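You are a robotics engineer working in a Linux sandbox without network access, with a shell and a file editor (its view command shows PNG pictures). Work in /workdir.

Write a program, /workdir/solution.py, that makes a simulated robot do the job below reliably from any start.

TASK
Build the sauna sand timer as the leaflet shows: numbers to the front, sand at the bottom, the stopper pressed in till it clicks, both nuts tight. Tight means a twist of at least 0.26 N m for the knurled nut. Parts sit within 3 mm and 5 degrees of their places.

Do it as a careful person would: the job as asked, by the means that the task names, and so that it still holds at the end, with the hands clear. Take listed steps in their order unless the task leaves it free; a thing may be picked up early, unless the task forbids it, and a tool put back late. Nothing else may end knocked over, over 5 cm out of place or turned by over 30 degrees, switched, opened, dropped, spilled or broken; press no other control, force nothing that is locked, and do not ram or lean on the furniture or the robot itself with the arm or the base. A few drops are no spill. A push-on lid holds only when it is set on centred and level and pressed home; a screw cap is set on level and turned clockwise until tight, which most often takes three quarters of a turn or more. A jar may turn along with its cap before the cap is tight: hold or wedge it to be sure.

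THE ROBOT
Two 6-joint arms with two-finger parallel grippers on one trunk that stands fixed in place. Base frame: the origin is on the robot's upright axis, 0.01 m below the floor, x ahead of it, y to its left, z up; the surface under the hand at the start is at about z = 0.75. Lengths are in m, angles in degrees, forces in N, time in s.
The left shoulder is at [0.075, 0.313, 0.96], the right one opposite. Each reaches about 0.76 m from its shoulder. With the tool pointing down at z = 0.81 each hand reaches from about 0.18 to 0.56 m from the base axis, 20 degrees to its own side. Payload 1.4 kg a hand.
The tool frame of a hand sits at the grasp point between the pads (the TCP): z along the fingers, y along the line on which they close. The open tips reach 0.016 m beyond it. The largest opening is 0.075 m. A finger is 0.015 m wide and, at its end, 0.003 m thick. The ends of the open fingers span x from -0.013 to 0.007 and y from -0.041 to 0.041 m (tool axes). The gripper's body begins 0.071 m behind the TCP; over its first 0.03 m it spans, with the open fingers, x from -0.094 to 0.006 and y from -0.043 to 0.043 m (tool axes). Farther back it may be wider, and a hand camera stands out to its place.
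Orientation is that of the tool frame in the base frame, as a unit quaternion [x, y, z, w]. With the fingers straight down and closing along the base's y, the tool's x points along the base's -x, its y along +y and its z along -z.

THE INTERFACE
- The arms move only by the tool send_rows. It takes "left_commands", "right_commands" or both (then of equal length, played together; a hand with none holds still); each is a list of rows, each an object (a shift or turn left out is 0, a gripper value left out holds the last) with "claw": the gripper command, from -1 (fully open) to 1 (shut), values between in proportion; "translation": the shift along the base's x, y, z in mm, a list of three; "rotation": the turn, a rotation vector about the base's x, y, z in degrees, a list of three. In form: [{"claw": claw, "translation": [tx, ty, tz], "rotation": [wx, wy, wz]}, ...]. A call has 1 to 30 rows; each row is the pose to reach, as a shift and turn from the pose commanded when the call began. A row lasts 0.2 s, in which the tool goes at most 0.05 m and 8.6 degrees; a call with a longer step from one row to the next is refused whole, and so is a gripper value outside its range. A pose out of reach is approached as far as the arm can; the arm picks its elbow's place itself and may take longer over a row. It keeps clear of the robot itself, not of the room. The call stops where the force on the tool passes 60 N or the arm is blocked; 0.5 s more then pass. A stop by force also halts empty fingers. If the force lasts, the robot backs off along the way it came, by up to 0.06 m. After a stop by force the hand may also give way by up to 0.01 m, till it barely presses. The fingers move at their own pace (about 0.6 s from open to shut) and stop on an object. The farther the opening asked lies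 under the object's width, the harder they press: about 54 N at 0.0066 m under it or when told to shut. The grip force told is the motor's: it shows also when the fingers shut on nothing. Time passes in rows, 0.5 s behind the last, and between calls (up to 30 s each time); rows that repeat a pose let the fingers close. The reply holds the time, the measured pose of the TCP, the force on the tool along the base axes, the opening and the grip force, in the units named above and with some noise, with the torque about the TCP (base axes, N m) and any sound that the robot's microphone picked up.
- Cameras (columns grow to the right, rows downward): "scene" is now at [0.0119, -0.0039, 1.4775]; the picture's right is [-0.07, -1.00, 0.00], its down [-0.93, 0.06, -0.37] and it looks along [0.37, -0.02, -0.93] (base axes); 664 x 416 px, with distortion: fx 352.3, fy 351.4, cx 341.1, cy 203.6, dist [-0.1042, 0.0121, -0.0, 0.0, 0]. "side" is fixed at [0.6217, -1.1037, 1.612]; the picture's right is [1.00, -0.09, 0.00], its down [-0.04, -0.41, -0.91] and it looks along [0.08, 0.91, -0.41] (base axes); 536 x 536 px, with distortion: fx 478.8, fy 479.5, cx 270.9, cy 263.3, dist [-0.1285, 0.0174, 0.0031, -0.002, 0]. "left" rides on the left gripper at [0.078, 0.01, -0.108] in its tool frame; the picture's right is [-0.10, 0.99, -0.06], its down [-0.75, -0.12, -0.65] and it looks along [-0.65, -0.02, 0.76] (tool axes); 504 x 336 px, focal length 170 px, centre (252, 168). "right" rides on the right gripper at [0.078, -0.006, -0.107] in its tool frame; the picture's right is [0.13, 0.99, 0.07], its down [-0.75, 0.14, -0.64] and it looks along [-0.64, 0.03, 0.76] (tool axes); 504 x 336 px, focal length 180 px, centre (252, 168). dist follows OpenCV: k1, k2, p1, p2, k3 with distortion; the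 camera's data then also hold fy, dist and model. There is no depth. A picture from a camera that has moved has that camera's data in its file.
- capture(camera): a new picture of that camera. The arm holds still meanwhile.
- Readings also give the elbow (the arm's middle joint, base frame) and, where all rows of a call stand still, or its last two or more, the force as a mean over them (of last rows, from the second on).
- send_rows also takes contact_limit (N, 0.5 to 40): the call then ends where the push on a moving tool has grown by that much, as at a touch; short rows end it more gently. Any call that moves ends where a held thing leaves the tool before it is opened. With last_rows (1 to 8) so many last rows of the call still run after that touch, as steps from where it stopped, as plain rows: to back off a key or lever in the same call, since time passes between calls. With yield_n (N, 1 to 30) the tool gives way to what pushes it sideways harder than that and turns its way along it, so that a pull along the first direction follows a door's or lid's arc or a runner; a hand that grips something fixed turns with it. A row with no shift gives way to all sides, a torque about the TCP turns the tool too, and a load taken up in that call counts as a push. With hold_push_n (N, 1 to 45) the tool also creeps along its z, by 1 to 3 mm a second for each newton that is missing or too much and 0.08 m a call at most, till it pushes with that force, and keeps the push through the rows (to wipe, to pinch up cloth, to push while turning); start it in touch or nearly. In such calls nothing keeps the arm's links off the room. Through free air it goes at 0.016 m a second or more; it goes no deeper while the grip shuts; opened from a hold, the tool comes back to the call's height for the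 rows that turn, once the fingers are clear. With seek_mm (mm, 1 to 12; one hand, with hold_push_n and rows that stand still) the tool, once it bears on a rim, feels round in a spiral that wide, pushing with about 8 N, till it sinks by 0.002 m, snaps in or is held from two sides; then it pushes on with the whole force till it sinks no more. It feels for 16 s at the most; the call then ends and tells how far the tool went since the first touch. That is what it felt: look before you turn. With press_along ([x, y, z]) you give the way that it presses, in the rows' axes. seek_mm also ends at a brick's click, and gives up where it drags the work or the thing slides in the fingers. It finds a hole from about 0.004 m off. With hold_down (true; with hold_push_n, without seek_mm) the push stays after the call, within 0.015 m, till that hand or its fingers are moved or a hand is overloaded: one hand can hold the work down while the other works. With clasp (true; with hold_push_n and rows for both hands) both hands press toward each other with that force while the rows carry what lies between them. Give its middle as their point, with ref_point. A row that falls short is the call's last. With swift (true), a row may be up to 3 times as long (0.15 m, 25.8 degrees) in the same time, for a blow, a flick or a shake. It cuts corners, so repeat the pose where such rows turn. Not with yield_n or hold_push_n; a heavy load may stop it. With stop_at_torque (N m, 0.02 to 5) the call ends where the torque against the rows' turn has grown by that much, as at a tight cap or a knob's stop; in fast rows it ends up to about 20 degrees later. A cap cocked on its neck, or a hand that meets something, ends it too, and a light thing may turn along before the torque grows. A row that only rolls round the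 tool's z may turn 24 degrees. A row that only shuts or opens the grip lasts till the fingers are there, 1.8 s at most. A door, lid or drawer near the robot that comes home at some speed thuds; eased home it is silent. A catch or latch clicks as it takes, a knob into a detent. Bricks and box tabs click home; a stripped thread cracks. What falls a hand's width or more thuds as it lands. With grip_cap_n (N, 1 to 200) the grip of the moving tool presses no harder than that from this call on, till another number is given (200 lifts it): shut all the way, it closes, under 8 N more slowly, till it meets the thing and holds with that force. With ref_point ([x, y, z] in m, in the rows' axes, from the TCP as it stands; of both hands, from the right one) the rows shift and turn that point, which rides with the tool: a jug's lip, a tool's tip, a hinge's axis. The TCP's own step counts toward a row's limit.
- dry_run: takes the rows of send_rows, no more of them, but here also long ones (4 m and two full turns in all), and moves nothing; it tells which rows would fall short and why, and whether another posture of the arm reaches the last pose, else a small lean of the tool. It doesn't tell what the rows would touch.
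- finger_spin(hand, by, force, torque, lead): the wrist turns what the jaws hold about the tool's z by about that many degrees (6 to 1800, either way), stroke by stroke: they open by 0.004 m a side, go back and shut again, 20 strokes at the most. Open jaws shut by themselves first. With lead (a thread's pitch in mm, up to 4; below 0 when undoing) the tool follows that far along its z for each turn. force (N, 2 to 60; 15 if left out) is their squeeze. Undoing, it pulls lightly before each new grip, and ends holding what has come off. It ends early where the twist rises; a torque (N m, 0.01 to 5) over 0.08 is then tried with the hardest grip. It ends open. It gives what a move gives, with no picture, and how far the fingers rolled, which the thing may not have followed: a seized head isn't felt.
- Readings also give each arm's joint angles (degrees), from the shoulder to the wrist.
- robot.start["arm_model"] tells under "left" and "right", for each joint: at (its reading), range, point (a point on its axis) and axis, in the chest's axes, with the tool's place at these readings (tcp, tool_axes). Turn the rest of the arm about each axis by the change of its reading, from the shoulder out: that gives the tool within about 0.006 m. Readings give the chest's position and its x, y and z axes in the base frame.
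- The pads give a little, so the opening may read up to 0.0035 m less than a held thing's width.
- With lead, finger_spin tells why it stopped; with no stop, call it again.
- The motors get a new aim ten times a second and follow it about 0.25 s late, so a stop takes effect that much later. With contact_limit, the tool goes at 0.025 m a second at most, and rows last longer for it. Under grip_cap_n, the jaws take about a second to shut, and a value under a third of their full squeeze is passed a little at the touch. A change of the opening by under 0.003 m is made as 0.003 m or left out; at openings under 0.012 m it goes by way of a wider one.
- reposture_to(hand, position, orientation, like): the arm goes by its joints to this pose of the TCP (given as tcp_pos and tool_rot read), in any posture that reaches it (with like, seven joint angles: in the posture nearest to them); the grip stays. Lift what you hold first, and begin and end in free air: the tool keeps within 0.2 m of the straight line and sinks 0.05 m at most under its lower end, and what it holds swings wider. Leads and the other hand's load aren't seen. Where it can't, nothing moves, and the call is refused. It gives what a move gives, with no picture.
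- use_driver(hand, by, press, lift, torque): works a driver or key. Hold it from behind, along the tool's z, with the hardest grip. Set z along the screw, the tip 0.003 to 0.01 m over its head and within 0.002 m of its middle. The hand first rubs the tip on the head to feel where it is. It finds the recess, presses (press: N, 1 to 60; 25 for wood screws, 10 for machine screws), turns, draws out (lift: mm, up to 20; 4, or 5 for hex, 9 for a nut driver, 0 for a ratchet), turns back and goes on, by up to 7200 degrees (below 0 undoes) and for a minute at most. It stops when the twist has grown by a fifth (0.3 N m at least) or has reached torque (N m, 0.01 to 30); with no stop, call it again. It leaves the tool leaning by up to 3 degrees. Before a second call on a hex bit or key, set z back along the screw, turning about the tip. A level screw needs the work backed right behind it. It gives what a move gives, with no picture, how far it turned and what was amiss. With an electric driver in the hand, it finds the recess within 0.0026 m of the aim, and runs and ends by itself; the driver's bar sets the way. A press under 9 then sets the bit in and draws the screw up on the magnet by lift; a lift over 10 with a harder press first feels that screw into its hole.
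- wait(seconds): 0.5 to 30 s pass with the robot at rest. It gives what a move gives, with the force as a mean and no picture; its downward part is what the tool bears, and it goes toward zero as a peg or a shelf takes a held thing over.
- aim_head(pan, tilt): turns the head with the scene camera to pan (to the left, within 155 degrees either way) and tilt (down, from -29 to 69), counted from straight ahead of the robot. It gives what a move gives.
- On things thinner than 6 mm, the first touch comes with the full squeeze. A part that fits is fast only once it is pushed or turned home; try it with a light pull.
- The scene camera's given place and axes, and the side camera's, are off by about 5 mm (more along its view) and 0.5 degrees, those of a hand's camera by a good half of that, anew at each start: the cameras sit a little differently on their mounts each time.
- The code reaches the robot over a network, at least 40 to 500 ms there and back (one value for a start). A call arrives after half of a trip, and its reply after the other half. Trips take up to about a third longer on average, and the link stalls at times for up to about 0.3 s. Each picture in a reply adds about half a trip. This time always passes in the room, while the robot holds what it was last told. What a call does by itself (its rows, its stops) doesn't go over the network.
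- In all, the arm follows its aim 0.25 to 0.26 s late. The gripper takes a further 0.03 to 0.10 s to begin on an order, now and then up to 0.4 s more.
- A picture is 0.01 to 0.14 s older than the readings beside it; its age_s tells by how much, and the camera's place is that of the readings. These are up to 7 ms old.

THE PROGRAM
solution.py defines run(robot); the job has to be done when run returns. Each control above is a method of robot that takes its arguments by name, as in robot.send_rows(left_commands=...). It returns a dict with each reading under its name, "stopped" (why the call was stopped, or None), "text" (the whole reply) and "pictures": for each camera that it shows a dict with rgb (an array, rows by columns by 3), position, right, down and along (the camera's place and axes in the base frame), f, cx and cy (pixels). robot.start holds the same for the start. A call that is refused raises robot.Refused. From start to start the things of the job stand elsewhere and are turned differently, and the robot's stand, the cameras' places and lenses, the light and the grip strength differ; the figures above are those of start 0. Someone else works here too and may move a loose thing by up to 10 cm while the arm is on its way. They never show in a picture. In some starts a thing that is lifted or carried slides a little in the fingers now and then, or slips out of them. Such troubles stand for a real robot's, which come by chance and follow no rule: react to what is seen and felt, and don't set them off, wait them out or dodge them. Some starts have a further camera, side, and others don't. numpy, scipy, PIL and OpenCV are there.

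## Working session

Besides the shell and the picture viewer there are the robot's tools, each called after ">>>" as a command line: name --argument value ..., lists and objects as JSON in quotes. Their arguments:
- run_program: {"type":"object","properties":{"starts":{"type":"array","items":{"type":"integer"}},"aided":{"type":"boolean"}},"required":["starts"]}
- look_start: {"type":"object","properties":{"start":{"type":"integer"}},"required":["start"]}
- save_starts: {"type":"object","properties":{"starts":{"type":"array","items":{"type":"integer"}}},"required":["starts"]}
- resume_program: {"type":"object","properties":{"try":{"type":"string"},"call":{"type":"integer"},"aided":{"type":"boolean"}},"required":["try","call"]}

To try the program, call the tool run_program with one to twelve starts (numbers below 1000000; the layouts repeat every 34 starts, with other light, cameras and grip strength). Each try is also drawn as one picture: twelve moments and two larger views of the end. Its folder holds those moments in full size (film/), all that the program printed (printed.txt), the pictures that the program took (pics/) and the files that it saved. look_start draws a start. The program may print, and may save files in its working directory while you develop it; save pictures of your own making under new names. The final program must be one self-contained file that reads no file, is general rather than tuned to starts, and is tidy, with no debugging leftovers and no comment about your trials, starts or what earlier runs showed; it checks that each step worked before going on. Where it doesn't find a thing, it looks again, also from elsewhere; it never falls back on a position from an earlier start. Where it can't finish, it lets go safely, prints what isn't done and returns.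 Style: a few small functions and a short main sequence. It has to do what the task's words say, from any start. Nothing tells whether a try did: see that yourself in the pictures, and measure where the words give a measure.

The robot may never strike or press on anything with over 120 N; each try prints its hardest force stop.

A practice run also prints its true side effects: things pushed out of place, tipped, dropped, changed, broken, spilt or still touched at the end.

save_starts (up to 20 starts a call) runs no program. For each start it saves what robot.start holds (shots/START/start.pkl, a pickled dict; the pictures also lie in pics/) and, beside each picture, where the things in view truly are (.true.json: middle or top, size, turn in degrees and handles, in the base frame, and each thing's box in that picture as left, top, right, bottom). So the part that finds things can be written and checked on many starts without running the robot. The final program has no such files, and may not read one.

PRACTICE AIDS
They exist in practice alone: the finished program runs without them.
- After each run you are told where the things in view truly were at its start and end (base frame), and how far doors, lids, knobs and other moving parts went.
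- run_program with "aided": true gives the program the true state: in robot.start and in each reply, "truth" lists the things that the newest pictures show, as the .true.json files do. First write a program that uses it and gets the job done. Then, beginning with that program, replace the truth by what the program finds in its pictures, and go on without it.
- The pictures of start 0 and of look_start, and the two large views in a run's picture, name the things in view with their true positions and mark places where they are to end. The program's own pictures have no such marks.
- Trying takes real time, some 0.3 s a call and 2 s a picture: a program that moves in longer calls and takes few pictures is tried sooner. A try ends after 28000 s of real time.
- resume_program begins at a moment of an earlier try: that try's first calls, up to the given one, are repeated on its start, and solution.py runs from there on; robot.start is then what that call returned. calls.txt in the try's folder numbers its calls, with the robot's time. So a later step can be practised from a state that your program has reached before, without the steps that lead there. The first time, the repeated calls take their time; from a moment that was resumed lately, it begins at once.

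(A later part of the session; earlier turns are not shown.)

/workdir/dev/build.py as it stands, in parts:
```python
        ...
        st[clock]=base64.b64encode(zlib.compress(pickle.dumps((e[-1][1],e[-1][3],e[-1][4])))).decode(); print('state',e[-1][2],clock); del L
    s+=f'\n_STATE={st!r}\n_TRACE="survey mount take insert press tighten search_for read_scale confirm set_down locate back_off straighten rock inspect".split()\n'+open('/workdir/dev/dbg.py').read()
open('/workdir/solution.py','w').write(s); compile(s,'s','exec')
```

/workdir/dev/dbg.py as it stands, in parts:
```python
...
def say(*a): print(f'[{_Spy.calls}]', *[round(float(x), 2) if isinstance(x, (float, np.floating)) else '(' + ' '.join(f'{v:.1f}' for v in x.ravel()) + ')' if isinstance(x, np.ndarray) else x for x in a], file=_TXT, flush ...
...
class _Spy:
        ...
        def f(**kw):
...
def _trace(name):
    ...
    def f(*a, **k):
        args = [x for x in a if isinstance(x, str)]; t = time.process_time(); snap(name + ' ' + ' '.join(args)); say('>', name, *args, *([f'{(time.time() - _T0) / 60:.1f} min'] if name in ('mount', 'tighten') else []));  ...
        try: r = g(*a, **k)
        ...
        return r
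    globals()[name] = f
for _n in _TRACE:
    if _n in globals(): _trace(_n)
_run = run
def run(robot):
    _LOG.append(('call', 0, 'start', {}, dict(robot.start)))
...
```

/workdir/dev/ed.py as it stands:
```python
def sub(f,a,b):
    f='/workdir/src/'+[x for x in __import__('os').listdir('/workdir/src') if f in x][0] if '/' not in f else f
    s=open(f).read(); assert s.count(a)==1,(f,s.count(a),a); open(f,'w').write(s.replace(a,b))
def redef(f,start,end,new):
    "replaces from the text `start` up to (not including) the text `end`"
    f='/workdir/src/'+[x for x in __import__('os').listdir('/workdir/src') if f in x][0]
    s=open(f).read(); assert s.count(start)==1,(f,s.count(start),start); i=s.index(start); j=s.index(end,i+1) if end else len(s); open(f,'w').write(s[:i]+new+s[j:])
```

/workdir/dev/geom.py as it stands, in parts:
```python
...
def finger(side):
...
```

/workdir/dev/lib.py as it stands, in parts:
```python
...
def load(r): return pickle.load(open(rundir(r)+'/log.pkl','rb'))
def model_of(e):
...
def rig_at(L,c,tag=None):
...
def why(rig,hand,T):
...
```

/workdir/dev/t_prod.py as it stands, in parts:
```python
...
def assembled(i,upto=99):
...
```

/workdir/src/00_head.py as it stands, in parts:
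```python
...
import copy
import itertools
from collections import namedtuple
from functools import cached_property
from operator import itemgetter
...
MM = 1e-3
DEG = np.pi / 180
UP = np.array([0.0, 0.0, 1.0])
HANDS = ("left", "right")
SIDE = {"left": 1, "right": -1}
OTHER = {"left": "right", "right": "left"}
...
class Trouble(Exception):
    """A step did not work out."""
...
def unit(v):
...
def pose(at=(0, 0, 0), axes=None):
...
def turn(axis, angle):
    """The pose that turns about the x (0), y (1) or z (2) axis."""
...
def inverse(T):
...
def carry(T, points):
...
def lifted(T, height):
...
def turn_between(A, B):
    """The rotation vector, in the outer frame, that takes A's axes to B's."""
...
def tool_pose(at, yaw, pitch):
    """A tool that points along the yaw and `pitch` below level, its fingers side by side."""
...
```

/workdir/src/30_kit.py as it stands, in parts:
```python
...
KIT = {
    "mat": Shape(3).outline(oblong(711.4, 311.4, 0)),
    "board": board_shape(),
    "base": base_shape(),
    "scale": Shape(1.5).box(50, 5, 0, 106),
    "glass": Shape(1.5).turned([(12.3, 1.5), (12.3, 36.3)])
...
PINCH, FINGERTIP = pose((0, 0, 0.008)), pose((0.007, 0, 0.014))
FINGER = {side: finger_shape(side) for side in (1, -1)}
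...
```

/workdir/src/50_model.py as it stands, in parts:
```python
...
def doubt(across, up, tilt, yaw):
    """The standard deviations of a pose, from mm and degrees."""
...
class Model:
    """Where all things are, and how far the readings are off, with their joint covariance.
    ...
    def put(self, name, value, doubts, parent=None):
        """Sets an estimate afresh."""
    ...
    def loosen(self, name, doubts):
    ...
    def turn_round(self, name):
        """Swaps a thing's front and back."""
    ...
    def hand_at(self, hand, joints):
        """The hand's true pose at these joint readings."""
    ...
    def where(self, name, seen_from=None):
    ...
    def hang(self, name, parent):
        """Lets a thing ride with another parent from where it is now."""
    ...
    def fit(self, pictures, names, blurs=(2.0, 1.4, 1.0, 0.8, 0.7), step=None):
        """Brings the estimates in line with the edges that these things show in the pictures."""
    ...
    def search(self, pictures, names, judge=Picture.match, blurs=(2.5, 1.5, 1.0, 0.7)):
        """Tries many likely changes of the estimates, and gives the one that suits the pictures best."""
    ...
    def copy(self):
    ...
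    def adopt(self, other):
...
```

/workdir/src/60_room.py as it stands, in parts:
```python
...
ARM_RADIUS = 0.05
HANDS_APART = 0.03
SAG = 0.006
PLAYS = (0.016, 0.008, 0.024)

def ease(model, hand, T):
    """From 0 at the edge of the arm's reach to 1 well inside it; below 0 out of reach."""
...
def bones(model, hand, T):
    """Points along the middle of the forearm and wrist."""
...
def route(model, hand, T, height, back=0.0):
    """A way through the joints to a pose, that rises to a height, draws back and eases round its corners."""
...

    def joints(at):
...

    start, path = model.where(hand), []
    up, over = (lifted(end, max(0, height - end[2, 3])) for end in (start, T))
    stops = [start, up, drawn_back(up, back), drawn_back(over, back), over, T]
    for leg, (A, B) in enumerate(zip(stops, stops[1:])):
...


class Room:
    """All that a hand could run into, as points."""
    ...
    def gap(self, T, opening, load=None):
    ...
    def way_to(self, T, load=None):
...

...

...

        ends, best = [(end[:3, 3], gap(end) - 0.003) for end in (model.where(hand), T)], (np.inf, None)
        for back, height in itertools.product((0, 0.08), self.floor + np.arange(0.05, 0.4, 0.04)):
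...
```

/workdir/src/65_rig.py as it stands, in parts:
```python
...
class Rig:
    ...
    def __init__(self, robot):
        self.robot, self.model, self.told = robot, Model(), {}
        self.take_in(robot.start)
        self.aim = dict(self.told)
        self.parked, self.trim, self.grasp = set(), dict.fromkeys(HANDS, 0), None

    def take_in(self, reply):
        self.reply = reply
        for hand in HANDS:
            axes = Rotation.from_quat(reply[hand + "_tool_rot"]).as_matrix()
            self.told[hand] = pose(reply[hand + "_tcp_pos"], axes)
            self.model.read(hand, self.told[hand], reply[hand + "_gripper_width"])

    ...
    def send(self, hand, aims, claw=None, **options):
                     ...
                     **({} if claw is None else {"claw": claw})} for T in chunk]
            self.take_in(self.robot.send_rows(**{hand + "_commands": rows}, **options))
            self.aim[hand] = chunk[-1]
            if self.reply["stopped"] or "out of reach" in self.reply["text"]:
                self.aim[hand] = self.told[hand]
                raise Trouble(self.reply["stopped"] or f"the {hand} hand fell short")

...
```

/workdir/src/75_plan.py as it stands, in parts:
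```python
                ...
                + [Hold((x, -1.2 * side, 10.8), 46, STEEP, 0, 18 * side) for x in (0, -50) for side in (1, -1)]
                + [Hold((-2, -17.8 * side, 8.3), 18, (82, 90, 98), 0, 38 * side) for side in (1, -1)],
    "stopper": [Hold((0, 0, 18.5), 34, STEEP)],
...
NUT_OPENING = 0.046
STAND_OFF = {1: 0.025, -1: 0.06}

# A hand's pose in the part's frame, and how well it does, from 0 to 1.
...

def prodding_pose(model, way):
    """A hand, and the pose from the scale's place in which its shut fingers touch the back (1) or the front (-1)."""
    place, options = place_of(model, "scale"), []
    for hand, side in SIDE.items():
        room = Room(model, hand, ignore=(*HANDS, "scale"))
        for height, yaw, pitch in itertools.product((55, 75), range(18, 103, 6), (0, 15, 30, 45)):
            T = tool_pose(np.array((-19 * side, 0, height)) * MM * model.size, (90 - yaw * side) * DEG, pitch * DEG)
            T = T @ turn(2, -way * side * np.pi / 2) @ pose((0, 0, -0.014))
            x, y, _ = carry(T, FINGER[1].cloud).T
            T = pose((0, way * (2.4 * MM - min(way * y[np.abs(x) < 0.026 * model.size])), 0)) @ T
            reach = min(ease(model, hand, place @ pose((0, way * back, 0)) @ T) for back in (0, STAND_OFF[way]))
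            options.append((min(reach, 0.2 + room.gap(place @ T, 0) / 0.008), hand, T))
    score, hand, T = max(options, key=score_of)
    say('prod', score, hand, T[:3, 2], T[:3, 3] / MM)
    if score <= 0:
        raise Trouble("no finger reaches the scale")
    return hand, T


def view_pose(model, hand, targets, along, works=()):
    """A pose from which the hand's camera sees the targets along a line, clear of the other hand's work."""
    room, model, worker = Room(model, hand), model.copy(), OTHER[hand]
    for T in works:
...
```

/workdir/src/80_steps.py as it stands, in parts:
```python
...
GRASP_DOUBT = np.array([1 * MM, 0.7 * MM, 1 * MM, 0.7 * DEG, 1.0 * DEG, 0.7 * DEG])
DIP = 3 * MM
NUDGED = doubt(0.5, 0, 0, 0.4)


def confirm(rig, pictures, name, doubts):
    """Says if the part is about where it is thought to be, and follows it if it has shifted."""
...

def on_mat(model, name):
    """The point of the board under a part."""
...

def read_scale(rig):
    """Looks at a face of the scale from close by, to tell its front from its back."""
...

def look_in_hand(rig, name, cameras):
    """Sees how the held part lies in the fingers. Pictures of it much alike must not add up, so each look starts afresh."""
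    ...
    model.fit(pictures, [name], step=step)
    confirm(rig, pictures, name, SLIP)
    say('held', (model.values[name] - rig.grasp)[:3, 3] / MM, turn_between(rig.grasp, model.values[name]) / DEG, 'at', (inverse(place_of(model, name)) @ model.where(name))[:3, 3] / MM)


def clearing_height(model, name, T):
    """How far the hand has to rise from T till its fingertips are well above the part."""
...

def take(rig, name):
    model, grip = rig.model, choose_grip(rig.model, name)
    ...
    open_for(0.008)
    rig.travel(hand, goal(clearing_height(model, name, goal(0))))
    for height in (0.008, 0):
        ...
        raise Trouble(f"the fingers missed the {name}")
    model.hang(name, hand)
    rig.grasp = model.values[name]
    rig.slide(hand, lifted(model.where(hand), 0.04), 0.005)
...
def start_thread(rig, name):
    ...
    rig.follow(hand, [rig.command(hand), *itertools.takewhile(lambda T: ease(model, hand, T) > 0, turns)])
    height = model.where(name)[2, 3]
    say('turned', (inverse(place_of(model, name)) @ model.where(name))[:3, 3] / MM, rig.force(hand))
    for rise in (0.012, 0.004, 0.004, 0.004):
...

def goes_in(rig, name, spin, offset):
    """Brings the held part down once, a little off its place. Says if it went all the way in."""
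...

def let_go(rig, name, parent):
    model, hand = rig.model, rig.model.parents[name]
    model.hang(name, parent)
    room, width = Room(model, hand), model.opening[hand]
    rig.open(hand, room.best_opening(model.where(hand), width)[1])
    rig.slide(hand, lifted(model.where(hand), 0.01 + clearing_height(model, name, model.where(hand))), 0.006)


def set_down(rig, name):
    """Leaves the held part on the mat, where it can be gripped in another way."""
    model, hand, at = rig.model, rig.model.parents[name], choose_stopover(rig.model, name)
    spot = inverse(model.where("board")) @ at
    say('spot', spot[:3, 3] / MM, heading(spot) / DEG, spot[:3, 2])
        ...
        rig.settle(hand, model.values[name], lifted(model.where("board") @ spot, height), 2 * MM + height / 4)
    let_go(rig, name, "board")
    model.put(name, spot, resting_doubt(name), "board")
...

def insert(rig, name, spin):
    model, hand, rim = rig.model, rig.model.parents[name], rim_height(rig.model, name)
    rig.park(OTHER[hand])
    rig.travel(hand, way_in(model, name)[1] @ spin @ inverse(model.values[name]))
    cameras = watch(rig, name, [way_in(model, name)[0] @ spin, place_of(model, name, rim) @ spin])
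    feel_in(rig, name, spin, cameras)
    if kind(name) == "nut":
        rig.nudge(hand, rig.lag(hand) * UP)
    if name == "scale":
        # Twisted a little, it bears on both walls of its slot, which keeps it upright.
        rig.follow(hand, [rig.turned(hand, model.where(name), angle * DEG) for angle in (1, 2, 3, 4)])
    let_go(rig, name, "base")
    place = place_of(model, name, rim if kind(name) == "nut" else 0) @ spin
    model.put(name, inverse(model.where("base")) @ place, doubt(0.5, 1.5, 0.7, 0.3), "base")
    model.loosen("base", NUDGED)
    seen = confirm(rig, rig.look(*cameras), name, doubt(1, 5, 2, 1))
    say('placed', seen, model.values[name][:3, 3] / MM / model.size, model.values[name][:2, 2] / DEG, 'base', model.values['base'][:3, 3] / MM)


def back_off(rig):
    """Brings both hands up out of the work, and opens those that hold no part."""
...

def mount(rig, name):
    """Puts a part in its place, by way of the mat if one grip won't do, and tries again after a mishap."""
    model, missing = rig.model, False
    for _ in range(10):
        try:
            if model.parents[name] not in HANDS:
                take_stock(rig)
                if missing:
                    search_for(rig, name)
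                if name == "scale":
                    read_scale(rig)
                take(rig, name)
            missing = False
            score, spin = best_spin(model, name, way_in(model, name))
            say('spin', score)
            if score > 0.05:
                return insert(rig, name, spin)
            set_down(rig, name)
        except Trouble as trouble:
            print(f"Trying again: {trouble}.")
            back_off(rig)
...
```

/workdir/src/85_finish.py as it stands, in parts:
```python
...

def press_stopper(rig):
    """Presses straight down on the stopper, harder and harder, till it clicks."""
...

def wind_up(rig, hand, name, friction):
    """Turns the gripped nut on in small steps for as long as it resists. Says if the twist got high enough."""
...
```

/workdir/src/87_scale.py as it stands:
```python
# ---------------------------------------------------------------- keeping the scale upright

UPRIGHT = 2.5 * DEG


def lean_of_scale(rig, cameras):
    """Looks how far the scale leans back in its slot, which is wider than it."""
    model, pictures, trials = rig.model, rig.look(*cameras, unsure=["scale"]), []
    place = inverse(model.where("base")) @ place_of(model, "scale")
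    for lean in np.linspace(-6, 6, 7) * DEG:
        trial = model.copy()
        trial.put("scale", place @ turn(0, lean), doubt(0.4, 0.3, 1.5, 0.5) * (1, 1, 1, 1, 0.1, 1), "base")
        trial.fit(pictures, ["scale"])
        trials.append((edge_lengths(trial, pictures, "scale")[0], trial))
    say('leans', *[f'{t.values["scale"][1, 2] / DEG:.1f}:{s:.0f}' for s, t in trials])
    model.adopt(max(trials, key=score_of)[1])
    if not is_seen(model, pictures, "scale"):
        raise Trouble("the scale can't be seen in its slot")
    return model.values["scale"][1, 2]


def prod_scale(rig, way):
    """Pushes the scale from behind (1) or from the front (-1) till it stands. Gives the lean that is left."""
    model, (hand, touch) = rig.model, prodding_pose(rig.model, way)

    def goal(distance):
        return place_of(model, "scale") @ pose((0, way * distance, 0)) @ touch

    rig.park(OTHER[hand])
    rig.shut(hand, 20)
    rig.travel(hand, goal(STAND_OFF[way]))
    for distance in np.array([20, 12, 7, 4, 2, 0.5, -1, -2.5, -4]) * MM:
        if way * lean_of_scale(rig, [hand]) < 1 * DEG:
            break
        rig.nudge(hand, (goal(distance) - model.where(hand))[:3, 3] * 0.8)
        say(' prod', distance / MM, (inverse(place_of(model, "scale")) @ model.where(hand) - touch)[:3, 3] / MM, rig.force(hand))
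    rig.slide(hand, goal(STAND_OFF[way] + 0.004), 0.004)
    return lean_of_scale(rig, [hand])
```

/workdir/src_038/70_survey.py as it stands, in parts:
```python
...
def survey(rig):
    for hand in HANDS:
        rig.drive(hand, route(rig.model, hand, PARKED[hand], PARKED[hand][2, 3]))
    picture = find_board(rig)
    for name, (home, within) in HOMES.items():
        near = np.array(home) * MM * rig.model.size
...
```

View /workdir/runs/043_start1/film.png

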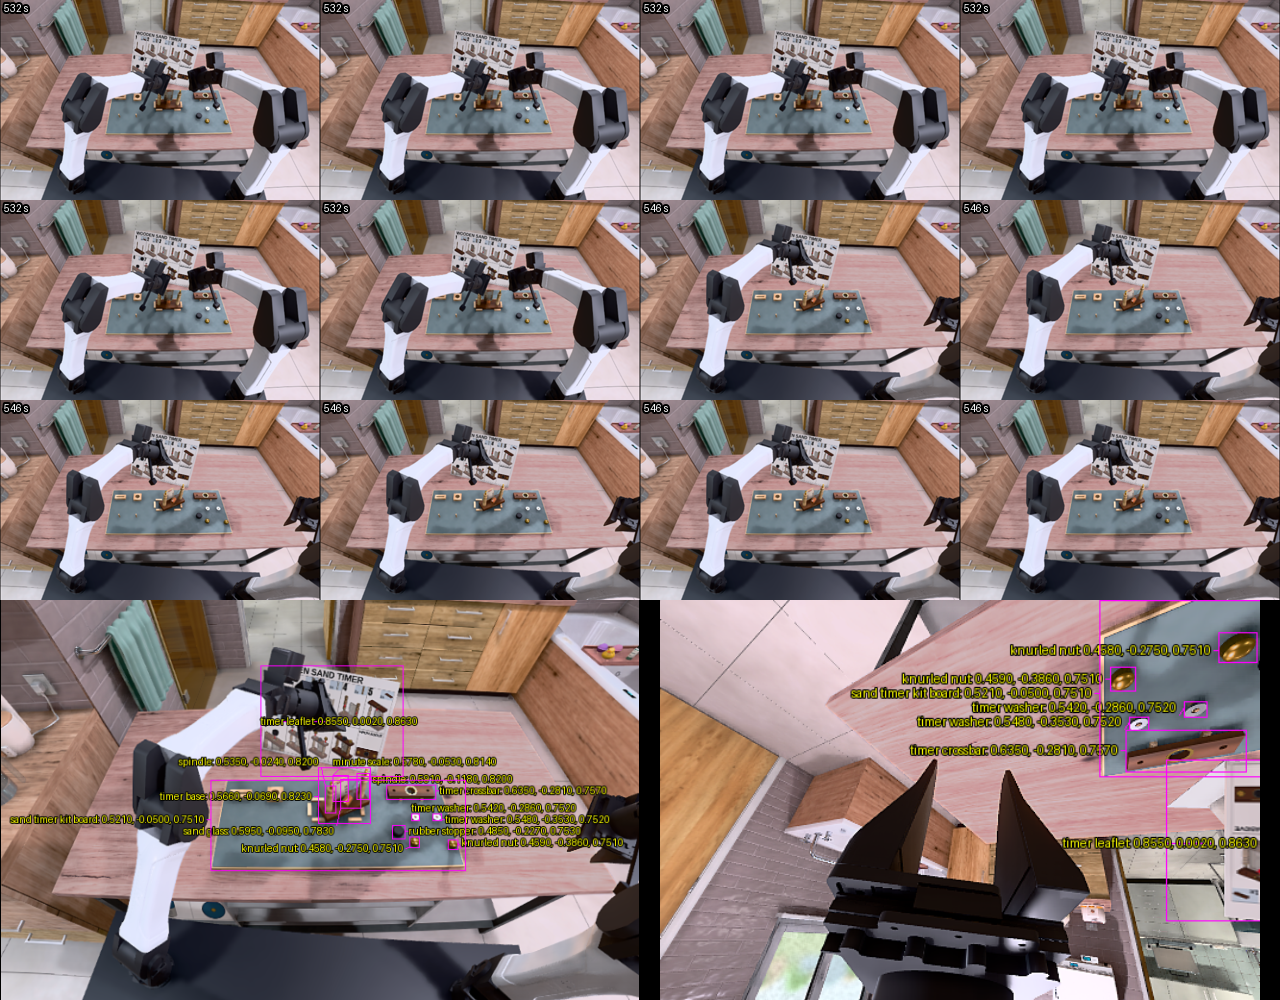

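```bash
cd /workdir/dev; export OMP_NUM_THREADS=1 OPENBLAS_NUM_THREADS=1; cat > path.py <<'E'
# path.py RUN CALL : the rows of a call, with room
from lib import *
L=load(sys.argv[1]); c=int(sys.argv[2]); e=[x for x in L if x[0]=='call' and x[1]==c][0]
s=[x for x in L if x[0]=='snap' and x[1]<c and x[2]=='send'][-1]; m=model_of(s); h=[k for k in e[3] if 'commands' in k][0].split('_')[0]; A=s[4]['aim'][h]; room=Room(m,h)
for x in L:
  if x[0]=='call' and s[1]<x[1]<=c:
    for i,r in enumerate(x[3][h+'_commands']):
        T=pose(A[:3,3]+np.array(r['translation'])*MM,Rotation.from_rotvec(np.array(r['rotation'])*DEG).as_matrix()@A[:3,:3]); q=joint_angles(h,T)[0]; W=m.hand_at(h,q)
        print(x[1],i+1,(q/DEG).round().astype(int),((inverse(m.where('base'))@W)[:3,3]/MM).round().astype(int),round(room.gap(W,m.opening[h])/MM),'low bone',round((bones(m,h,W)[:,2].min()-room.floor)/MM))
    A=T; print(x[4][h+'_joint angles'],x[4][h+'_ft_force'],x[4]['clock'])
E
python path.py 043_start1 241; python path.py 044_start28 654 | sed -n '1p;8p;16,20p'
```

```text
241 1 [32 37 83 15 94  5] [-60 -11 159] 2 low bone 303
241 2 [32 36 81 18 94  5] [-60 -11 178] 16 low bone 322
241 3 [32 35 76 24 94  5] [-60 -11 205] 30 low bone 350
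241 4 [32 34 70 31 94  5] [-60 -11 236] 30 low bone 380
241 5 [32 35 63 37 94  5] [-60 -11 263] 30 low bone 408
241 6 [32 35 58 42 94  5] [-60 -11 282] 30 low bone 427
241 7 [32 36 56 44 94  5] [-60 -11 289] 30 low bone 432
241 8 [31 36 55 43 93  6] [-57  -9 288] 30 low bone 431
241 9 [30 38 54 42 89 10] [-49  -3 284] 30 low bone 426
241 10 [29 39 54 40 86 13] [-43   1 282] 30 low bone 422
241 11 [29 40 53 39 84 16] [-37   6 280] 30 low bone 418
241 12 [28 41 52 38 80 20] [-31  11 278] 30 low bone 412
241 13 [27 43 51 36 76 23] [-25  16 277] 30 low bone 406
241 14 [25 45 50 34 72 28] [-20  21 277] 30 low bone 400
241 15 [24 46 49 32 68 32] [-16  26 277] 30 low bone 392
241 16 [23 48 48 31 64 36] [-13  31 277] 30 low bone 385
241 17 [22 50 47 29 59 41] [-11  36 278] 30 low bone 377
241 18 [21 51 46 27 55 45] [-11  39 280] 30 low bone 370
241 19 [19 53 45 25 51 49] [-12  43 282] 30 low bone 362
241 20 [18 54 44 24 47 53] [-15  45 283] 30 low bone 356
[22.1, 48.1, 0.0, 46.8, 29.7, 60.1, 40.2] [-1.1, 0.5, 0.3] 546.1
654 1 [ 47  52 130 -74 108 -84] [-26  -3  58] 3 low bone 100
654 8 [ 50  50 135 -77 112 -83] [-25 -31  61] 10 low bone 103
654 16 [ 55  49 139 -79 117 -81] [-24 -62  64] -10 low bone 106
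[53.6, 49.6, 0.0, 137.9, -78.9, 115.2, -80.9] [1.4, -1.4, -0.7] 1608.1
```

```bash
cd /workdir; cat runs/*/log.txt | grep TEXT | sed 's/^\[[0-9]*\] //; s/[0-9.]\+/N/g' | sort | uniq -c | sort -rn | cut -c1-230 | head -30; grep -h -e ' press' -e pressed runs/040_start28/log.txt | cut -c1-100; grep -h -B3 placed runs/04[01]*/log.txt | grep sight | cut -c1-60
```

```text
      5 TEXT ['the left tool went since the first touch: [N, -N, -N]']
      4 TEXT ['the left tool went since the first touch: [N, N, -N]']
      3 TEXT ['the left tool went since the first touch: [N, -N, -N]', 'stopped in row N (left hand): it sank and bears again, or is held from two sides; the commanded pose is now the measured one']
      3 TEXT ['the left tool went since the first touch: [-N, N, -N]']
      2 TEXT ['left hand out of reach, approached as far as the arm can: row N (row N: the arm would meet the other arm; short by N m and N degrees)']
      2 TEXT ['heard: snap']
      1 TEXT ['the right tool went since the first touch: [-N, N, -N]', 'stopped in row N (right hand): it sank and bears again, or is held from two sides; the commanded pose is now the measured one']
      1 TEXT ['the left tool went since the first touch: [N, N, -N]', 'stopped in row N (left hand): it sank and bears again, or is held from two sides; the commanded pose is now the measured one']
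      1 TEXT ['the left tool went since the first touch: [N, -N, N]']
      1 TEXT ['the left tool went since the first touch: [-N, N, -N]', 'stopped in row N (left hand): it sank and bears again, or is held from two sides; the commanded pose is now the measured one']
      1 TEXT ['the left tool went since the first touch: [-N, -N, -N]']
      1 TEXT ['the left forearm leant on something, up to N N']
      1 TEXT ['stops so far: N', 'stopped in row N (right hand): the arm was blocked (hand on something outside); the commanded pose is now the measured one']
      1 TEXT ['stopped in row N (right hand): the torque grew by the amount asked; the commanded pose is now the measured one']
      1 TEXT ['stopped in row N (right hand): the held thing left the tool; the commanded pose is now the measured one']
      1 TEXT ['stopped in row N (left hand): the torque grew by the amount asked; the commanded pose is now the measured one']
      1 TEXT ['stopped in row N (left hand): the held thing left the tool; the commanded pose is now the measured one']
[245] > press_stopper
[252]  press 3 (-1.8 -1.5 4.9) (-0.2 1.2 2.5)
[253]  press 6 (-0.2 0.0 7.5) (-0.4 1.4 1.9)
[254]  press 9 (-1.8 -1.9 9.7) (-0.4 1.6 1.3)
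[255]  press 12 (1.2 -0.6 15.2) (-0.5 1.4 0.8)
[256]  press 15 (0.1 -0.3 17.9) (-0.8 1.3 0.1)
[257]  press 18 (-1.5 -1.4 18.4) (-0.9 1.5 -0.6)
[258]  press 21 (-1.9 -2.0 21.8) (-1.8 1.1 -2.1)
[258] pressed 21 True
[111] sight scale 0.6 0.71 56.66 68.27
[154] sight glass 0.48 0.48 72.15 71.73
[197] sight spindle 1 0.68 0.68 76.6 75.94
[238] sight spindle 2 0.59 0.59 76.39 76.85
[56] sight scale 0.58 0.58 72.91 71.99
[92] sight glass 0.45 0.47 50.03 50.6
[131] sight spindle 1 0.51 0.52 60.11 60.92
[170] sight spindle 2 0.59 0.58 71.74 71.22
[209] sight crossbar 0.73 0.74 187.07 187.3
[245] sight stopper 0.79 0.79 42.44 42.13
[362] sight washer 1 0.53 0.55 22.57 24.22
[396] sight washer 2 0.59 0.6 28.71 29.2
[436] sight nut 1 0.67 0.68 29.85 30.5
[633] sight nut 2 0.62 0.62 27.5 27.37
[346] sight crossbar 0.73 0.74 214.32 214.37
```

```bash
cd /workdir/dev; export OMP_NUM_THREADS=1 OPENBLAS_NUM_THREADS=1; python - <<'E'
from lib import *
rig=rig_at(load('040_start28'),414,'insert'); m=rig.model; n='nut 1'
s,spin=best_spin(m,n,way_in(m,n)); why(rig,'right',way_in(m,n)[1]@spin@inverse(m.values[n])); print(m.joints['right']/DEG)
E
```

```text
ends [(array([ 0.3036, -0.3106,  0.8087]), np.float64(0.007087302568110401), np.float64(0.007087302568110401)), (array([0.4557, 0.04  , 0.9334]), np.float64(0.014640108041275524), np.float64(0.016228004831296803))]
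0.05 [8, 11, 25, 30, 30, 30, 30, 30, 30, 1, 0, -2, 3, 8, 13, 14]
0.09 [3, 5, 3, 5, 6, 11, 22, 30, 30, 30, 30, 30, 30, 13, 7, 7, 9, 10, 14, 14]
0.13 [3, 6, 4, 3, 5, 3, 4, 12, 28, 30, 30, 30, 30, 30, 30, 21, 17, 15, 13, 15, 14]
0.17 [3, 3, 3, 4, 3, 11, 14, 18, 23, 30, 30, 30, 30, 30, 30, 30, 30, 26, 19, 16, 15, 14]
0.21 [4, 5, 3, 3, 3, 15, 17, 20, 22, 25, 30, 30, 30, 30, 30, 30, 30, 30, 30, 30, 30, 30, 30, 30, 30, 27, 19, 14]
0.25 [4, 6, 3, 5, 5, 17, 22, 30, 30, 30, 30, 30, 30, 30, 30, 30, 30, 30, 30, 30, 30, 30, 30, 30, 30, 30, 30, 30, 29, 19, 14]
0.29 [4, 6, 3, 6, 7, 17, 27, 30, 30, 30, 30, 30, 30, 30, 30, 30, 30, 30, 30, 30, 30, 30, 30, 30, 30, 30, 30, 30, 30, 30, 30, 20, 14]
0.33 [4, 5, 3, 6, 8, 17, 30, 30, 30, 30, 30, 30, 30, 30, 30, 30, 30, 30, 30, 30, 30, 30, 30, 30, 30, 30, 30, 30, 30, 30, 30, 30, 30, 20, 14]
0.37 [4, 5, 3, 5, 7, 17, 30, 30, 30, 30, 30, 30, 30, 30, 30, 30, 30, 30, 30, 30, 30, 30, 30, 30, 30, 30, 30, 30, 30, 30, 30, 30, 30, 30, 30, 20, 14]
[-10.0914  -1.1693 150.0142  13.8217  69.5175 -50.9985]
```

```bash
cd /workdir/dev; export OMP_NUM_THREADS=1 OPENBLAS_NUM_THREADS=1; python - <<'E'
from ed import *
sub('room','''    start, path = model.where(hand), []
    up, over = (lifted(end, max(0, height - end[2, 3])) for end in (start, T))
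''','''    def raised(at):
        rise = max(0, height - at[2, 3])
        return pose((np.clip(OFF_CHEST - at[0, 3], 0, rise / 2), 0, rise)) @ at

    start, path = model.where(hand), []
    up, over = raised(start), raised(T)
''')
sub('room','HANDS_APART = 0.03\n','HANDS_APART = 0.03\nOFF_CHEST = 0.35\n')
sub('room','''        ends, best = [(end''','''        if self.gap(T, model.opening[hand], load) < -0.003:
            return None
        ends, best = [(end''')
sub('plan','8.3), 18, (82','8.3), 16, (82')
sub('plan','STAND_OFF = {1: 0.025, -1: 0.06}\n','STAND_OFF = 0.025\n')
redef('plan','def prodding_pose','def view_pose','''def prodding_pose(model, way):
    """A hand, and the pose from the scale's place in which its shut fingers touch the back (1) or the front (-1)."""
    place, options = place_of(model, "scale"), []
    for hand, side in SIDE.items():
        room = Room(model, hand, ignore=(*HANDS, "scale"))
        for height, yaw, pitch in itertools.product((55, 75, 90), range(18, 103, 6), (0, 15, 30, 45)):
            T = tool_pose(np.array((-19 * side, 0, height)) * MM * model.size, (90 - yaw * side) * DEG, pitch * DEG)
            T = T @ turn(2, -side * np.pi / 2 if way > 0 else 0) @ pose((0, 0, -0.014))
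            x, y, z = carry(T, np.vstack([finger.cloud for finger in FINGER.values()])).T / model.size
            T = pose((0, way * (2.5 * MM - min(way * y[(np.abs(x) < 0.026) & (z < 0.106)])) * model.size, 0)) @ T
            touch, ready = place @ T, place @ pose((0, way * STAND_OFF, 0)) @ T
            score = min(ease(model, hand, touch), ease(model, hand, ready))
            if score > 0:
                options.append((min(score, 0.2 + room.gap(touch, 0) / 0.008, room.gap(ready, 0) / 0.015), hand, T))
    score, hand, T = max(options, key=score_of, default=(0, None, None))
    if score <= 0:
        raise Trouble("no finger reaches the scale")
    say('prod', score, hand, T[:3, 2], T[:3, 3] / MM)
    return hand, T


''')
sub('rig','''        self.robot, self.model, self.told = robot, Model(), {}
        self.take_in(robot.start)
        self.aim = dict(self.told)
        self.parked, self.trim, self.grasp = set(), dict.fromkeys(HANDS, 0), None

    def take_in(self, reply):
        self.reply = reply
''','''        self.robot, self.model, self.told = robot, Model(), {}
        self.parked, self.trim = set(), dict.fromkeys(HANDS, 0)
        self.grasp = self.taken_from = None
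        self.heard_click = self.after_mishap = False
        self.take_in(robot.start)
        self.aim = dict(self.told)

    def take_in(self, reply):
        self.reply = reply
        self.heard_click |= bool(re.search("heard:.*(snap|click)", reply["text"]))
''')
sub('rig','''            self.take_in(self.robot.send_rows(**{hand + "_commands": rows}, **options))
''','''            try:
                self.take_in(self.robot.send_rows(**{hand + "_commands": rows}, **options))
            except self.robot.Refused as refusal:
                raise Trouble(f"a move was refused: {refusal}") from refusal
''')
sub('head','import itertools\n','import itertools\nimport re\n')
sub('steps','''NUDGED = doubt(0.5, 0, 0, 0.4)
''','''NUDGED = doubt(0.5, 0, 0, 0.4)
SETTLING = doubt(1, 5, 2, 1)
''')
redef('steps','def read_scale','def look_in_hand','''def come_close(rig, name, along):
    """Brings a hand's camera to where it sees a part along a line. Gives that hand."""
    model = rig.model
    targets = carry(model.where(name), KIT[name].corners * model.size)
    score, T, hand = max(((*view_pose(model, hand, targets, along), hand) for hand in HANDS), key=score_of)
    if not score:
        raise Trouble(f"no camera gets close to the {name}")
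    rig.travel(hand, T)
    return hand


def read_scale(rig):
    """Looks at a face of the scale from close by, to tell its front from its back."""
    model = rig.model
    pictures = rig.look(come_close(rig, "scale", model.where("scale")[:3, 1] + (0.01, 0, 0)))
    if not confirm(rig, pictures, "scale", doubt(5, 0.5, 2, 8)):
        raise Trouble("the scale is no longer there")
    side, marks = print_on_scale(model, pictures[0])
    say('marks', side, marks)
    if (marks > 0.05) != (side > 0):
        model.turn_round("scale")


''')
sub('steps','''    confirm(rig, pictures, name, SLIP)
    say('held', (model.values[name] - rig.grasp)[:3, 3] / MM, turn_between(rig.grasp, model.values[name]) / DEG, 'at', (inverse(place_of(model, name)) @ model.where(name))[:3, 3] / MM)
''','''    say('held', (model.values[name] - rig.grasp)[:3, 3] / MM, turn_between(rig.grasp, model.values[name]) / DEG, 'at', (inverse(place_of(model, name)) @ model.where(name))[:3, 3] / MM)
    if follow_shift(model, pictures, name, SLIP):
        rig.grasp = model.values[name]
''')
redef('steps','def confirm','def on_mat','''def follow_shift(model, pictures, name, doubts):
    """Follows a part that shows clearly better a little off where it is thought to be. Says if it did."""
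    trial = refit(model, pictures, name, doubts)
    before, after = (edge_lengths(m, pictures, name)[0] for m in (model, trial))
    say('sight', name, sighting(model, pictures, name), sighting(trial, pictures, name), before, after)
    shifted = after > 1.15 * before + 1 and is_seen(trial, pictures, name)
    if shifted:
        say('SHIFTED', name, (trial.values[name] - model.values[name])[:3, 3] / MM, turn_between(model.values[name], trial.values[name]) / DEG)
        model.adopt(trial)
    return shifted


def confirm(rig, pictures, name, doubts):
    """Says if the part is about where it is thought to be."""
    follow_shift(rig.model, pictures, name, doubts)
    return is_seen(rig.model, pictures, name)


''')
redef('steps','def clearing_height','def take(','''def clear_above(model, hand, T):
    """The lowest pose above T at which even shut fingers would be well clear of everything."""
    room, poses = Room(model, hand, ignore=HANDS), [lifted(T, height) for height in np.arange(0.02, 0.125, 0.005)]
    tips = np.vstack([finger.cloud for finger in FINGER.values()])
    return next((at for at in poses if room.tree.query(carry(at, tips))[0].min() > 0.018), poses[-1])


''')
sub('steps','rig.travel(hand, goal(clearing_height(model, name, goal(0))))','rig.travel(hand, clear_above(model, hand, goal(0)))')
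sub('steps','''    model.hang(name, hand)
    rig.grasp''','''    rig.taken_from = model.where(name)
    model.hang(name, hand)
    rig.grasp''')
redef('steps','''    height = model.where(name)[2, 3]
''','def goes_in','''    rest, limit = rig.command(hand), model.where(name)[2, 3] + 0.004
    say('turned', (inverse(place_of(model, name)) @ model.where(name))[:3, 3] / MM, rig.force(hand))
    for rise in (0.009, 0.003, 0.003, 0.003, 0.003):
        rig.nudge(hand, rise * UP)
        say('pull', (model.where(name)[2, 3] - limit) / MM + 4, rig.force(hand))
        if rig.force(hand)[2] < -PULL:
            break
        if model.where(name)[2, 3] > limit:
            return False
    rig.slide(hand, lifted(rest, 0.003), 0.003)
    return True


''')
sub('steps','DIP = 3 * MM\n','DIP = 3 * MM\nPULL = 3.7\n')
sub('steps','rig.slide(hand, lifted(model.where(hand), 0.01 + clearing_height(model, name, model.where(hand))), 0.006)','rig.slide(hand, lifted(clear_above(model, hand, model.where(hand)), SAG), 0.006)')
sub('steps','''def set_down(rig, name):
    """Leaves the held part on the mat, where it can be gripped in another way."""
    model, hand, at = rig.model, rig.model.parents[name], choose_stopover(rig.model, name)
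''','''def set_down(rig, name, at):
    """Leaves the held part on the mat."""
    model, hand = rig.model, rig.model.parents[name]
''')
redef('steps','def insert','def back_off','''def insert(rig, name, spin):
    """Puts the held part in its place, lets go, and sees that it stays there."""
    model, hand, rim = rig.model, rig.model.parents[name], rim_height(rig.model, name)
    rig.park(OTHER[hand])
    rig.travel(hand, way_in(model, name)[1] @ spin @ inverse(model.values[name]))
    cameras = watch(rig, name, [way_in(model, name)[0] @ spin, place_of(model, name, rim) @ spin])
    feel_in(rig, name, spin, cameras)
    let_go(rig, name)
    place = inverse(model.where("base")) @ place_of(model, name, rim if kind(name) == "nut" else 0) @ spin
    model.put(name, place, doubt(0.5, 1.5, 0.7, 0.3), "base")
    model.loosen("base", NUDGED)
    seen = (confirm(rig, rig.look(*cameras), name, SETTLING)
            or confirm(rig, rig.look(come_close(rig, name, model.where("base")[:3, 1])), name, SETTLING))
    say('placed', seen, model.values[name][:3, 3] / MM / model.size, model.values[name][:2, 2] / DEG, 'base', model.values['base'][:3, 3] / MM)
    if not seen or np.linalg.norm((model.values[name] - place)[:3, 3]) > 0.007:
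        model.hang(name, "board")
        raise Trouble(f"the {name} is not in its place")


''')
sub('steps','''def let_go(rig, name, parent):
    model, hand = rig.model, rig.model.parents[name]
    model.hang(name, parent)''','''def let_go(rig, name):
    model, hand = rig.model, rig.model.parents[name]
    model.hang(name, "board")''')
sub('steps','let_go(rig, name, "board")','let_go(rig, name)')
redef('steps','def back_off',None,'''def mount(rig, name):
    """Puts a part in its place, by way of the mat if one grip won't do."""
    model = rig.model
    for _ in range(4):
        if model.parents[name] not in HANDS:
            take_stock(rig)
            if rig.after_mishap:
                search_for(rig, name)
            if name == "scale":
                read_scale(rig)
            take(rig, name)
        score, spin = best_spin(model, name, way_in(model, name))
        say('spin', score)
        if score > 0.05:
            return insert(rig, name, spin)
        set_down(rig, name, choose_stopover(model, name))
    raise Trouble(f"no grip brings the {name} to its place")


''')
redef('finish','def press_stopper','def wind_up','''def make_finger(rig, hand):
    """Shuts a hand where there is nothing for it to catch hold of."""
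    for each in HANDS:
        rig.park(each)
    rig.shut(hand, 20)


def press(rig, name):
    """Presses straight down on a part, harder and harder, till it clicks."""
    model = rig.model

    def top():
        return carry(model.where(name), 2 * KIT[name].middle * model.size)

    hand, T = steepest_pose(model, top())
    make_finger(rig, hand)
    rig.travel(hand, lifted(T, 0.02))
    if not confirm(rig, rig.look(hand), name, doubt(0.5, 1, 0.5, 0)):
        raise Trouble(f"the {name} is not in its place")
    rig.settle(hand, FINGERTIP, pose(top() + 0.003 * UP, T[:3, :3]), 1.5 * MM)
    joints, leaning = joint_angles(hand, rig.aim[hand])[0], rig.leaning(hand, top())
    for force in range(4, 57, 4):
        rig.drive(hand, [joints + leaning * f for f in (force - 3, force - 2, force - 1, force, force)])
        drift = (model.where(hand) @ FINGERTIP)[:3, 3] - top()
        say(' press', force, rig.force(hand), drift / MM)
        if rig.heard_click or np.linalg.norm(drift[:2]) > 0.008:
            break
    rig.drive(hand, [joints + leaning * f for f in range(force + 2, -1, -3)])
    rig.slide(hand, lifted(T, 0.025), 0.005)
    model.loosen(name, doubt(0.3, 1.5, 0.5, 0))
    model.loosen("base", NUDGED)
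    if not rig.heard_click:
        raise Trouble(f"the {name} did not click")


''')
open('/workdir/src/87_scale.py','w').write('''# ---------------------------------------------------------------- keeping the scale upright

UPRIGHT = 2.1 * MM


def lean_of_scale(rig, hand):
    """Looks how far the scale's middle lies behind its place. Its slot is wide enough for it to lean either way."""
    model, pictures, trials = rig.model, rig.look(hand, unsure=["scale"]), []
    place = inverse(model.where("base")) @ place_of(model, "scale")
    for lean in np.linspace(-6, 6, 7) * DEG:
        trial = model.copy()
        trial.put("scale", place @ turn(0, lean), doubt(0.4, 0.3, 1.5, 0.5) * (1, 1, 1, 1, 0.1, 1), "base")
        trial.fit(pictures, ["scale"])
        trials.append((edge_lengths(trial, pictures, "scale")[0], trial))
    say('leans', *[f'{t.values["scale"][1, 2] / DEG:.1f}:{s:.0f}' for s, t in trials])
    model.adopt(max(trials, key=score_of)[1])
    say('lean', carry(inverse(place) @ model.values["scale"], KIT["scale"].middle)[1] / MM, sighting(model, pictures, "scale"))
    if not is_seen(model, pictures, "scale"):
        raise Trouble("the scale can't be seen in its slot")
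    return carry(inverse(place) @ model.values["scale"], KIT["scale"].middle)[1]


def prod_scale(rig, way):
    """Pushes the scale from behind (1) or from the front (-1) till it stands. Gives the hand that did it."""
    model, (hand, touch) = rig.model, prodding_pose(rig.model, way)

    def goal(distance):
        return place_of(model, "scale") @ pose((0, way * distance, 0)) @ touch

    make_finger(rig, hand)
    rig.travel(hand, goal(STAND_OFF))
    for distance in np.array([15, 8, 4.5, 2, 0.5, -1, -2.5, -4]) * MM:
        if way * lean_of_scale(rig, hand) < 0.9 * MM:
            break
        rig.nudge(hand, 0.8 * (goal(distance) - model.where(hand))[:3, 3])
        say(' prod', distance / MM, (inverse(place_of(model, "scale")) @ model.where(hand) - touch)[:3, 3] / MM, rig.force(hand))
    rig.slide(hand, pose((goal(STAND_OFF) - goal(0))[:3, 3]) @ rig.command(hand), 0.004)
    return hand


def rock_back(rig):
    """Tips the built timer back a little, since no finger gets in front of the scale any more."""
    model, base = rig.model, rig.model.where("base")
    hand, T = steepest_pose(model, carry(base, np.array((0, -45, 118)) * MM * model.size))
    room, along = Room(model, hand, ignore=HANDS), base[:3, :3] @ unit(np.array([0, 1, 0.38]))
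    touch = min((pose(base[:3, 1] * reach * MM) @ T for reach in range(25)), key=lambda at: abs(room.gap(at, 0)))
    make_finger(rig, hand)
    rig.travel(hand, lifted(T, 0.012))
    rig.look(hand)
    rig.settle(hand, FINGERTIP, T @ FINGERTIP, 2 * MM)
    start = rig.command(hand)
    for _ in range(10):
        left = 0.009 - (model.where(hand) - touch)[:3, 3] @ along
        say(' rock', left / MM, rig.force(hand))
        if left < 0.7 * MM:
            break
        rig.slide(hand, pose(along * np.clip(0.6 * left, 1.5 * MM, 0.01)) @ rig.command(hand), 2 * MM)
    rig.slide(hand, start, 2 * MM)
    model.loosen("base", NUDGED)


def straighten(rig, name):
    model = rig.model
    for _ in range(5):
        lean = lean_of_scale(rig, come_close(rig, name, model.where("base")[:3, 0]))
        if abs(lean) < UPRIGHT:
            return
        if lean < 0 and model.parents["crossbar"] == "base":
            rock_back(rig)
        elif abs(lean_of_scale(rig, prod_scale(rig, np.sign(lean)))) < UPRIGHT:
            return
    raise Trouble(f"the {name} keeps leaning")


''')
open('/workdir/src/90_run.py','w').write('''# ---------------------------------------------------------------- the job

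# What is done to which part, and how often it is tried.
STEPS = [
    (mount, "scale", 8), (straighten, "scale", 3),
    (mount, "glass", 8),
    (mount, "spindle 1", 8), (mount, "spindle 2", 8),
    (mount, "crossbar", 8),
    (mount, "stopper", 8), (press, "stopper", 3),
    (mount, "washer 1", 8), (mount, "washer 2", 8),
    (mount, "nut 1", 8), (tighten, "nut 1", 3),
    (mount, "nut 2", 8), (tighten, "nut 2", 3),
    (straighten, "scale", 3),
]


def back_off(rig):
    """Brings both hands up out of the work, and opens those that hold no part."""
    model = rig.model
    for hand in set(HANDS) - rig.parked:
        load = rig.load(hand)
        if load and model.opening[hand] < EMPTY:
            model.hang(load[0], "board")
        with contextlib.suppress(Trouble):
            if not load and model.opening[hand] > EMPTY:
                rig.open(hand, model.opening[hand] + min(PLAYS))
            rig.slide(hand, lifted(model.where(hand), 0.04), 0.005)


def persist(rig, step, name, tries):
    """Does a step, and tries it again after a mishap."""
    rig.after_mishap = False
    for _ in range(tries - 1):
        try:
            return step(rig, name)
        except Trouble as trouble:
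            print(f"Trying again: {trouble}.")
            back_off(rig)
            rig.after_mishap = True
    return step(rig, name)


def leave(rig):
    """Puts back what is still held, and takes the hands away."""
    back_off(rig)
    for hand in HANDS:
        with contextlib.suppress(Trouble):
            if rig.load(hand):
                set_down(rig, rig.load(hand)[0], rig.taken_from)
        with contextlib.suppress(Trouble):
            rig.park(hand)


def run(robot):
    rig, todo = Rig(robot), list(STEPS)
    try:
        survey(rig)
        while todo:
            persist(rig, *todo[0])
            todo.pop(0)
        for hand in HANDS:
            rig.park(hand)
        print("The sand timer is built.")
    except Trouble as trouble:
        print(f"Stopped: {trouble}. Not done:", ", ".join(f"{step.__name__} {name}" for step, name, _ in todo))
        leave(rig)
''')
sub('survey','''        rig.drive(hand, route(rig.model, hand, PARKED[hand], PARKED[hand][2, 3]))
''','''        rig.drive(hand, route(rig.model, hand, PARKED[hand], PARKED[hand][2, 3]))
        rig.parked.add(hand)
''')
sub('/workdir/dev/dbg.py','''_run = run
''','''STEPS = [(globals()[s.__name__], n, t) for s, n, t in STEPS]
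_survey, _persist, _STEP = survey, persist, [0]
def survey(rig):
    if 'board' not in rig.model.values: _survey(rig)
def persist(rig, step, name, tries):
    _STEP[0] += 1
    if not hasattr(rig, 'step'): rig.step = 0 if not hasattr(rig, 'done') else max(i + 1 for i, s in enumerate(STEPS[:-1]) if s[1] in rig.done or (s[0] is mount and rig.model.parents[s[1]] == 'base'))
    if _STEP[0] <= rig.step: return
    if _STEP[0] > globals().get('LAST', 99): return
    _persist(rig, step, name, tries); rig.step = _STEP[0]
_run = run
''')
sub('/workdir/dev/dbg.py','''    globals()[name] = f
''','''    globals()[name] = f; f.__name__ = name
''')
sub('/workdir/dev/dbg.py',"if name in ('mount', 'tighten')","if name in ('mount', 'tighten', 'straighten')")
sub('/workdir/dev/build.py',"straighten rock inspect","straighten rock_back prod_scale come_close")
E
echo "MINUTES = 65; TROUBLES = 4" > c.py; python build.py c.py; python t_plan.py 1 12 & python - <<'E'
from t_prod import *
import lib
for i in (2,13,22,5):
    t=time.time()
    for m,w in ((assembled(i,1),-1),(assembled(i,1),1),(assembled(i),1)): prodding_pose(m,w)
    print(time.time()-t)
E
wait
```

```text
prod 1.0 left [ 0.2676  0.8236 -0.5   ] [-22.24   -17.6343  60.5333]
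prod 1.0 left [ 0.6917  0.147  -0.7071] [-28.1765   9.0824  63.4328]
prod 0.8251223517247039 left [ 0.7032 -0.0739 -0.7071] [-28.3386  10.802   82.8995]
2.1252121925354004
prod 1.0 left [ 0.2676  0.8236 -0.5   ] [-22.24   -17.6343  60.5333]
prod 1.0 left [ 0.6917  0.147  -0.7071] [-28.1765   9.0824  63.4328]
prod 1.0 left [ 0.8471 -0.1801 -0.5   ] [-30.3527  12.1225  80.    ]
2.752779960632324
prod 1.0 left [ 0.2676  0.8236 -0.5   ] [-22.7466 -17.7009  62.    ]
prod 1.0 right [-0.9187  0.2985 -0.2588] [31.8611  7.8586 58.6235]
prod 0.5559979701950917 right [-0.9511  0.309   0.    ] [32.3148  7.5612 75.    ]
2.0710699558258057
prod 1.0 left [ 0.2676  0.8236 -0.5   ] [-22.1133 -17.6176  60.1667]
prod 1.0 right [-0.9187  0.2985 -0.2588] [31.2278  7.7752 56.7901]
prod 0.7702224728291449 right [-0.9448  0.2008 -0.2588] [31.5941  8.1568 56.7901]
2.6298282146453857
 1 sc:l28/50>-204,90>r81/26 gl:l90/42 sp:r99/50 sp:l96/42 cr:r48/52w st:r92/54[r58] wa:r88/48 wa:r96/60 nu:r86/48[l34,96] nu:r91/54[r50,96] 23s
12 sc:l29/50>-143,74>r83/18 gl:l96/50 sp:r93/34 sp:l100/50 cr:r43/51w st:l88/48[l58] wa:r54/42 wa:r88/48 nu:l88/48[l42,114] nu:r82/42[l42,84] 19s
```

>>> run_program --starts '[46,47]' --aided true

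```text
start 46: the program ran to its end; ended at 760 s after 358 calls; force stops 0; side effects: timer bar is still touched; picture: runs/045_start46/film.png
truly, at the start (base frame, m): minute scale middle [0.554, 0.362, 0.811], turned 99.0 degrees; sand glass middle [0.571, 0.255, 0.816], turned 73.0 degrees; spindle middle [0.399, 0.344, 0.806], turned -130.0 degrees; spindle middle [0.438, 0.215, 0.806], turned -127.0 degrees; timer crossbar middle [0.634, -0.139, 0.772], turned 102.0 degrees; timer washer middle [0.552, -0.175, 0.768], turned 118.0 degrees; timer washer middle [0.563, -0.243, 0.768], turned 99.0 degrees; rubber stopper middle [0.516, -0.108, 0.769], turned -38.0 degrees; knurled nut middle [0.458, -0.16, 0.766], turned -44.0 degrees; knurled nut middle [0.469, -0.244, 0.766], turned -160.0 degrees
truly, at the end (base frame, m): minute scale middle [0.57, 0.067, 0.817], turned -81.0 degrees; sand glass middle [0.543, 0.062, 0.822], turned 74.0 degrees; spindle middle [0.535, 0.117, 0.826], turned -166.0 degrees; spindle middle [0.553, 0.008, 0.826], turned -152.0 degrees; timer crossbar middle [0.542, 0.063, 0.963], turned 94.0 degrees; timer washer middle [0.553, -0.175, 0.768], turned 119.0 degrees; rubber stopper middle [0.516, -0.108, 0.769], turned -38.0 degrees; knurled nut middle [0.458, -0.16, 0.766], turned -43.0 degrees; knurled nut middle [0.47, -0.244, 0.766], turned -160.0 degrees; timer base middle [0.547, 0.063, 0.829], turned -81.0 degrees; sand timer kit board middle [0.514, 0.057, 0.766], turned -81.0 degrees; timer leaflet middle [0.847, 0.05, 0.878], turned -94.0 degrees
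Trying again: the crossbar doesn't go in.
Trying again: the right hand can't reach there.
Trying again: there is no spot to stand the crossbar on.
Trying again: there is no spot to stand the crossbar on.
Trying again: there is no spot to stand the crossbar on.
.get('TROUBLES', 2): raise RuntimeError('cap')
                                                                                                             ^^^^^^^^^^^^^^^^^^^^^^^^^
RuntimeError: cap

start 47: the program ran to its end; ended at 1794 s after 771 calls; force stops 0; side effects: none; picture: runs/045_start47/film.png
truly, at the start (base frame, m): minute scale middle [0.419, 0.431, 0.812], turned 105.0 degrees; sand glass middle [0.445, 0.327, 0.817], turned 48.0 degrees; spindle middle [0.291, 0.361, 0.807], turned 111.0 degrees; spindle middle [0.303, 0.314, 0.807], turned -12.0 degrees; timer crossbar middle [0.564, -0.065, 0.773], turned -31.0 degrees; timer washer middle [0.465, -0.1, 0.769], turned -88.0 degrees; timer washer middle [0.482, -0.165, 0.769], turned 105.0 degrees; rubber stopper middle [0.411, -0.029, 0.77], turned 50.0 degrees; knurled nut middle [0.388, -0.098, 0.768], turned 83.0 degrees; knurled nut middle [0.392, -0.211, 0.768], turned -77.0 degrees; timer base middle [0.438, 0.134, 0.83], turned -75.0 degrees; sand timer kit board middle [0.406, 0.126, 0.768], turned -75.0 degrees; timer leaflet middle [0.696, 0.172, 0.88], turned -76.0 degrees
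truly, at the end (base frame, m): minute scale middle [0.456, 0.139, 0.818], turned -76.0 degrees; sand glass middle [0.434, 0.133, 0.823], turned 63.0 degrees; spindle middle [0.421, 0.186, 0.827], turned 37.0 degrees; spindle middle [0.448, 0.08, 0.827], turned 2.0 degrees; timer crossbar middle [0.435, 0.133, 0.882], turned -76.0 degrees; timer washer middle [0.422, 0.186, 0.891], turned -61.0 degrees; timer washer middle [0.448, 0.081, 0.891], turned 136.0 degrees; rubber stopper middle [0.435, 0.133, 0.893], turned 64.0 degrees; knurled nut middle [0.448, 0.081, 0.902], turned -79.0 degrees; knurled nut middle [0.422, 0.186, 0.902], turned 165.0 degrees
Trying again: the left hand is held back.
Trying again: stopped in row 6 (left hand): the held thing left the tool; the commanded pose is now the measured one.
The sand timer is built.
```

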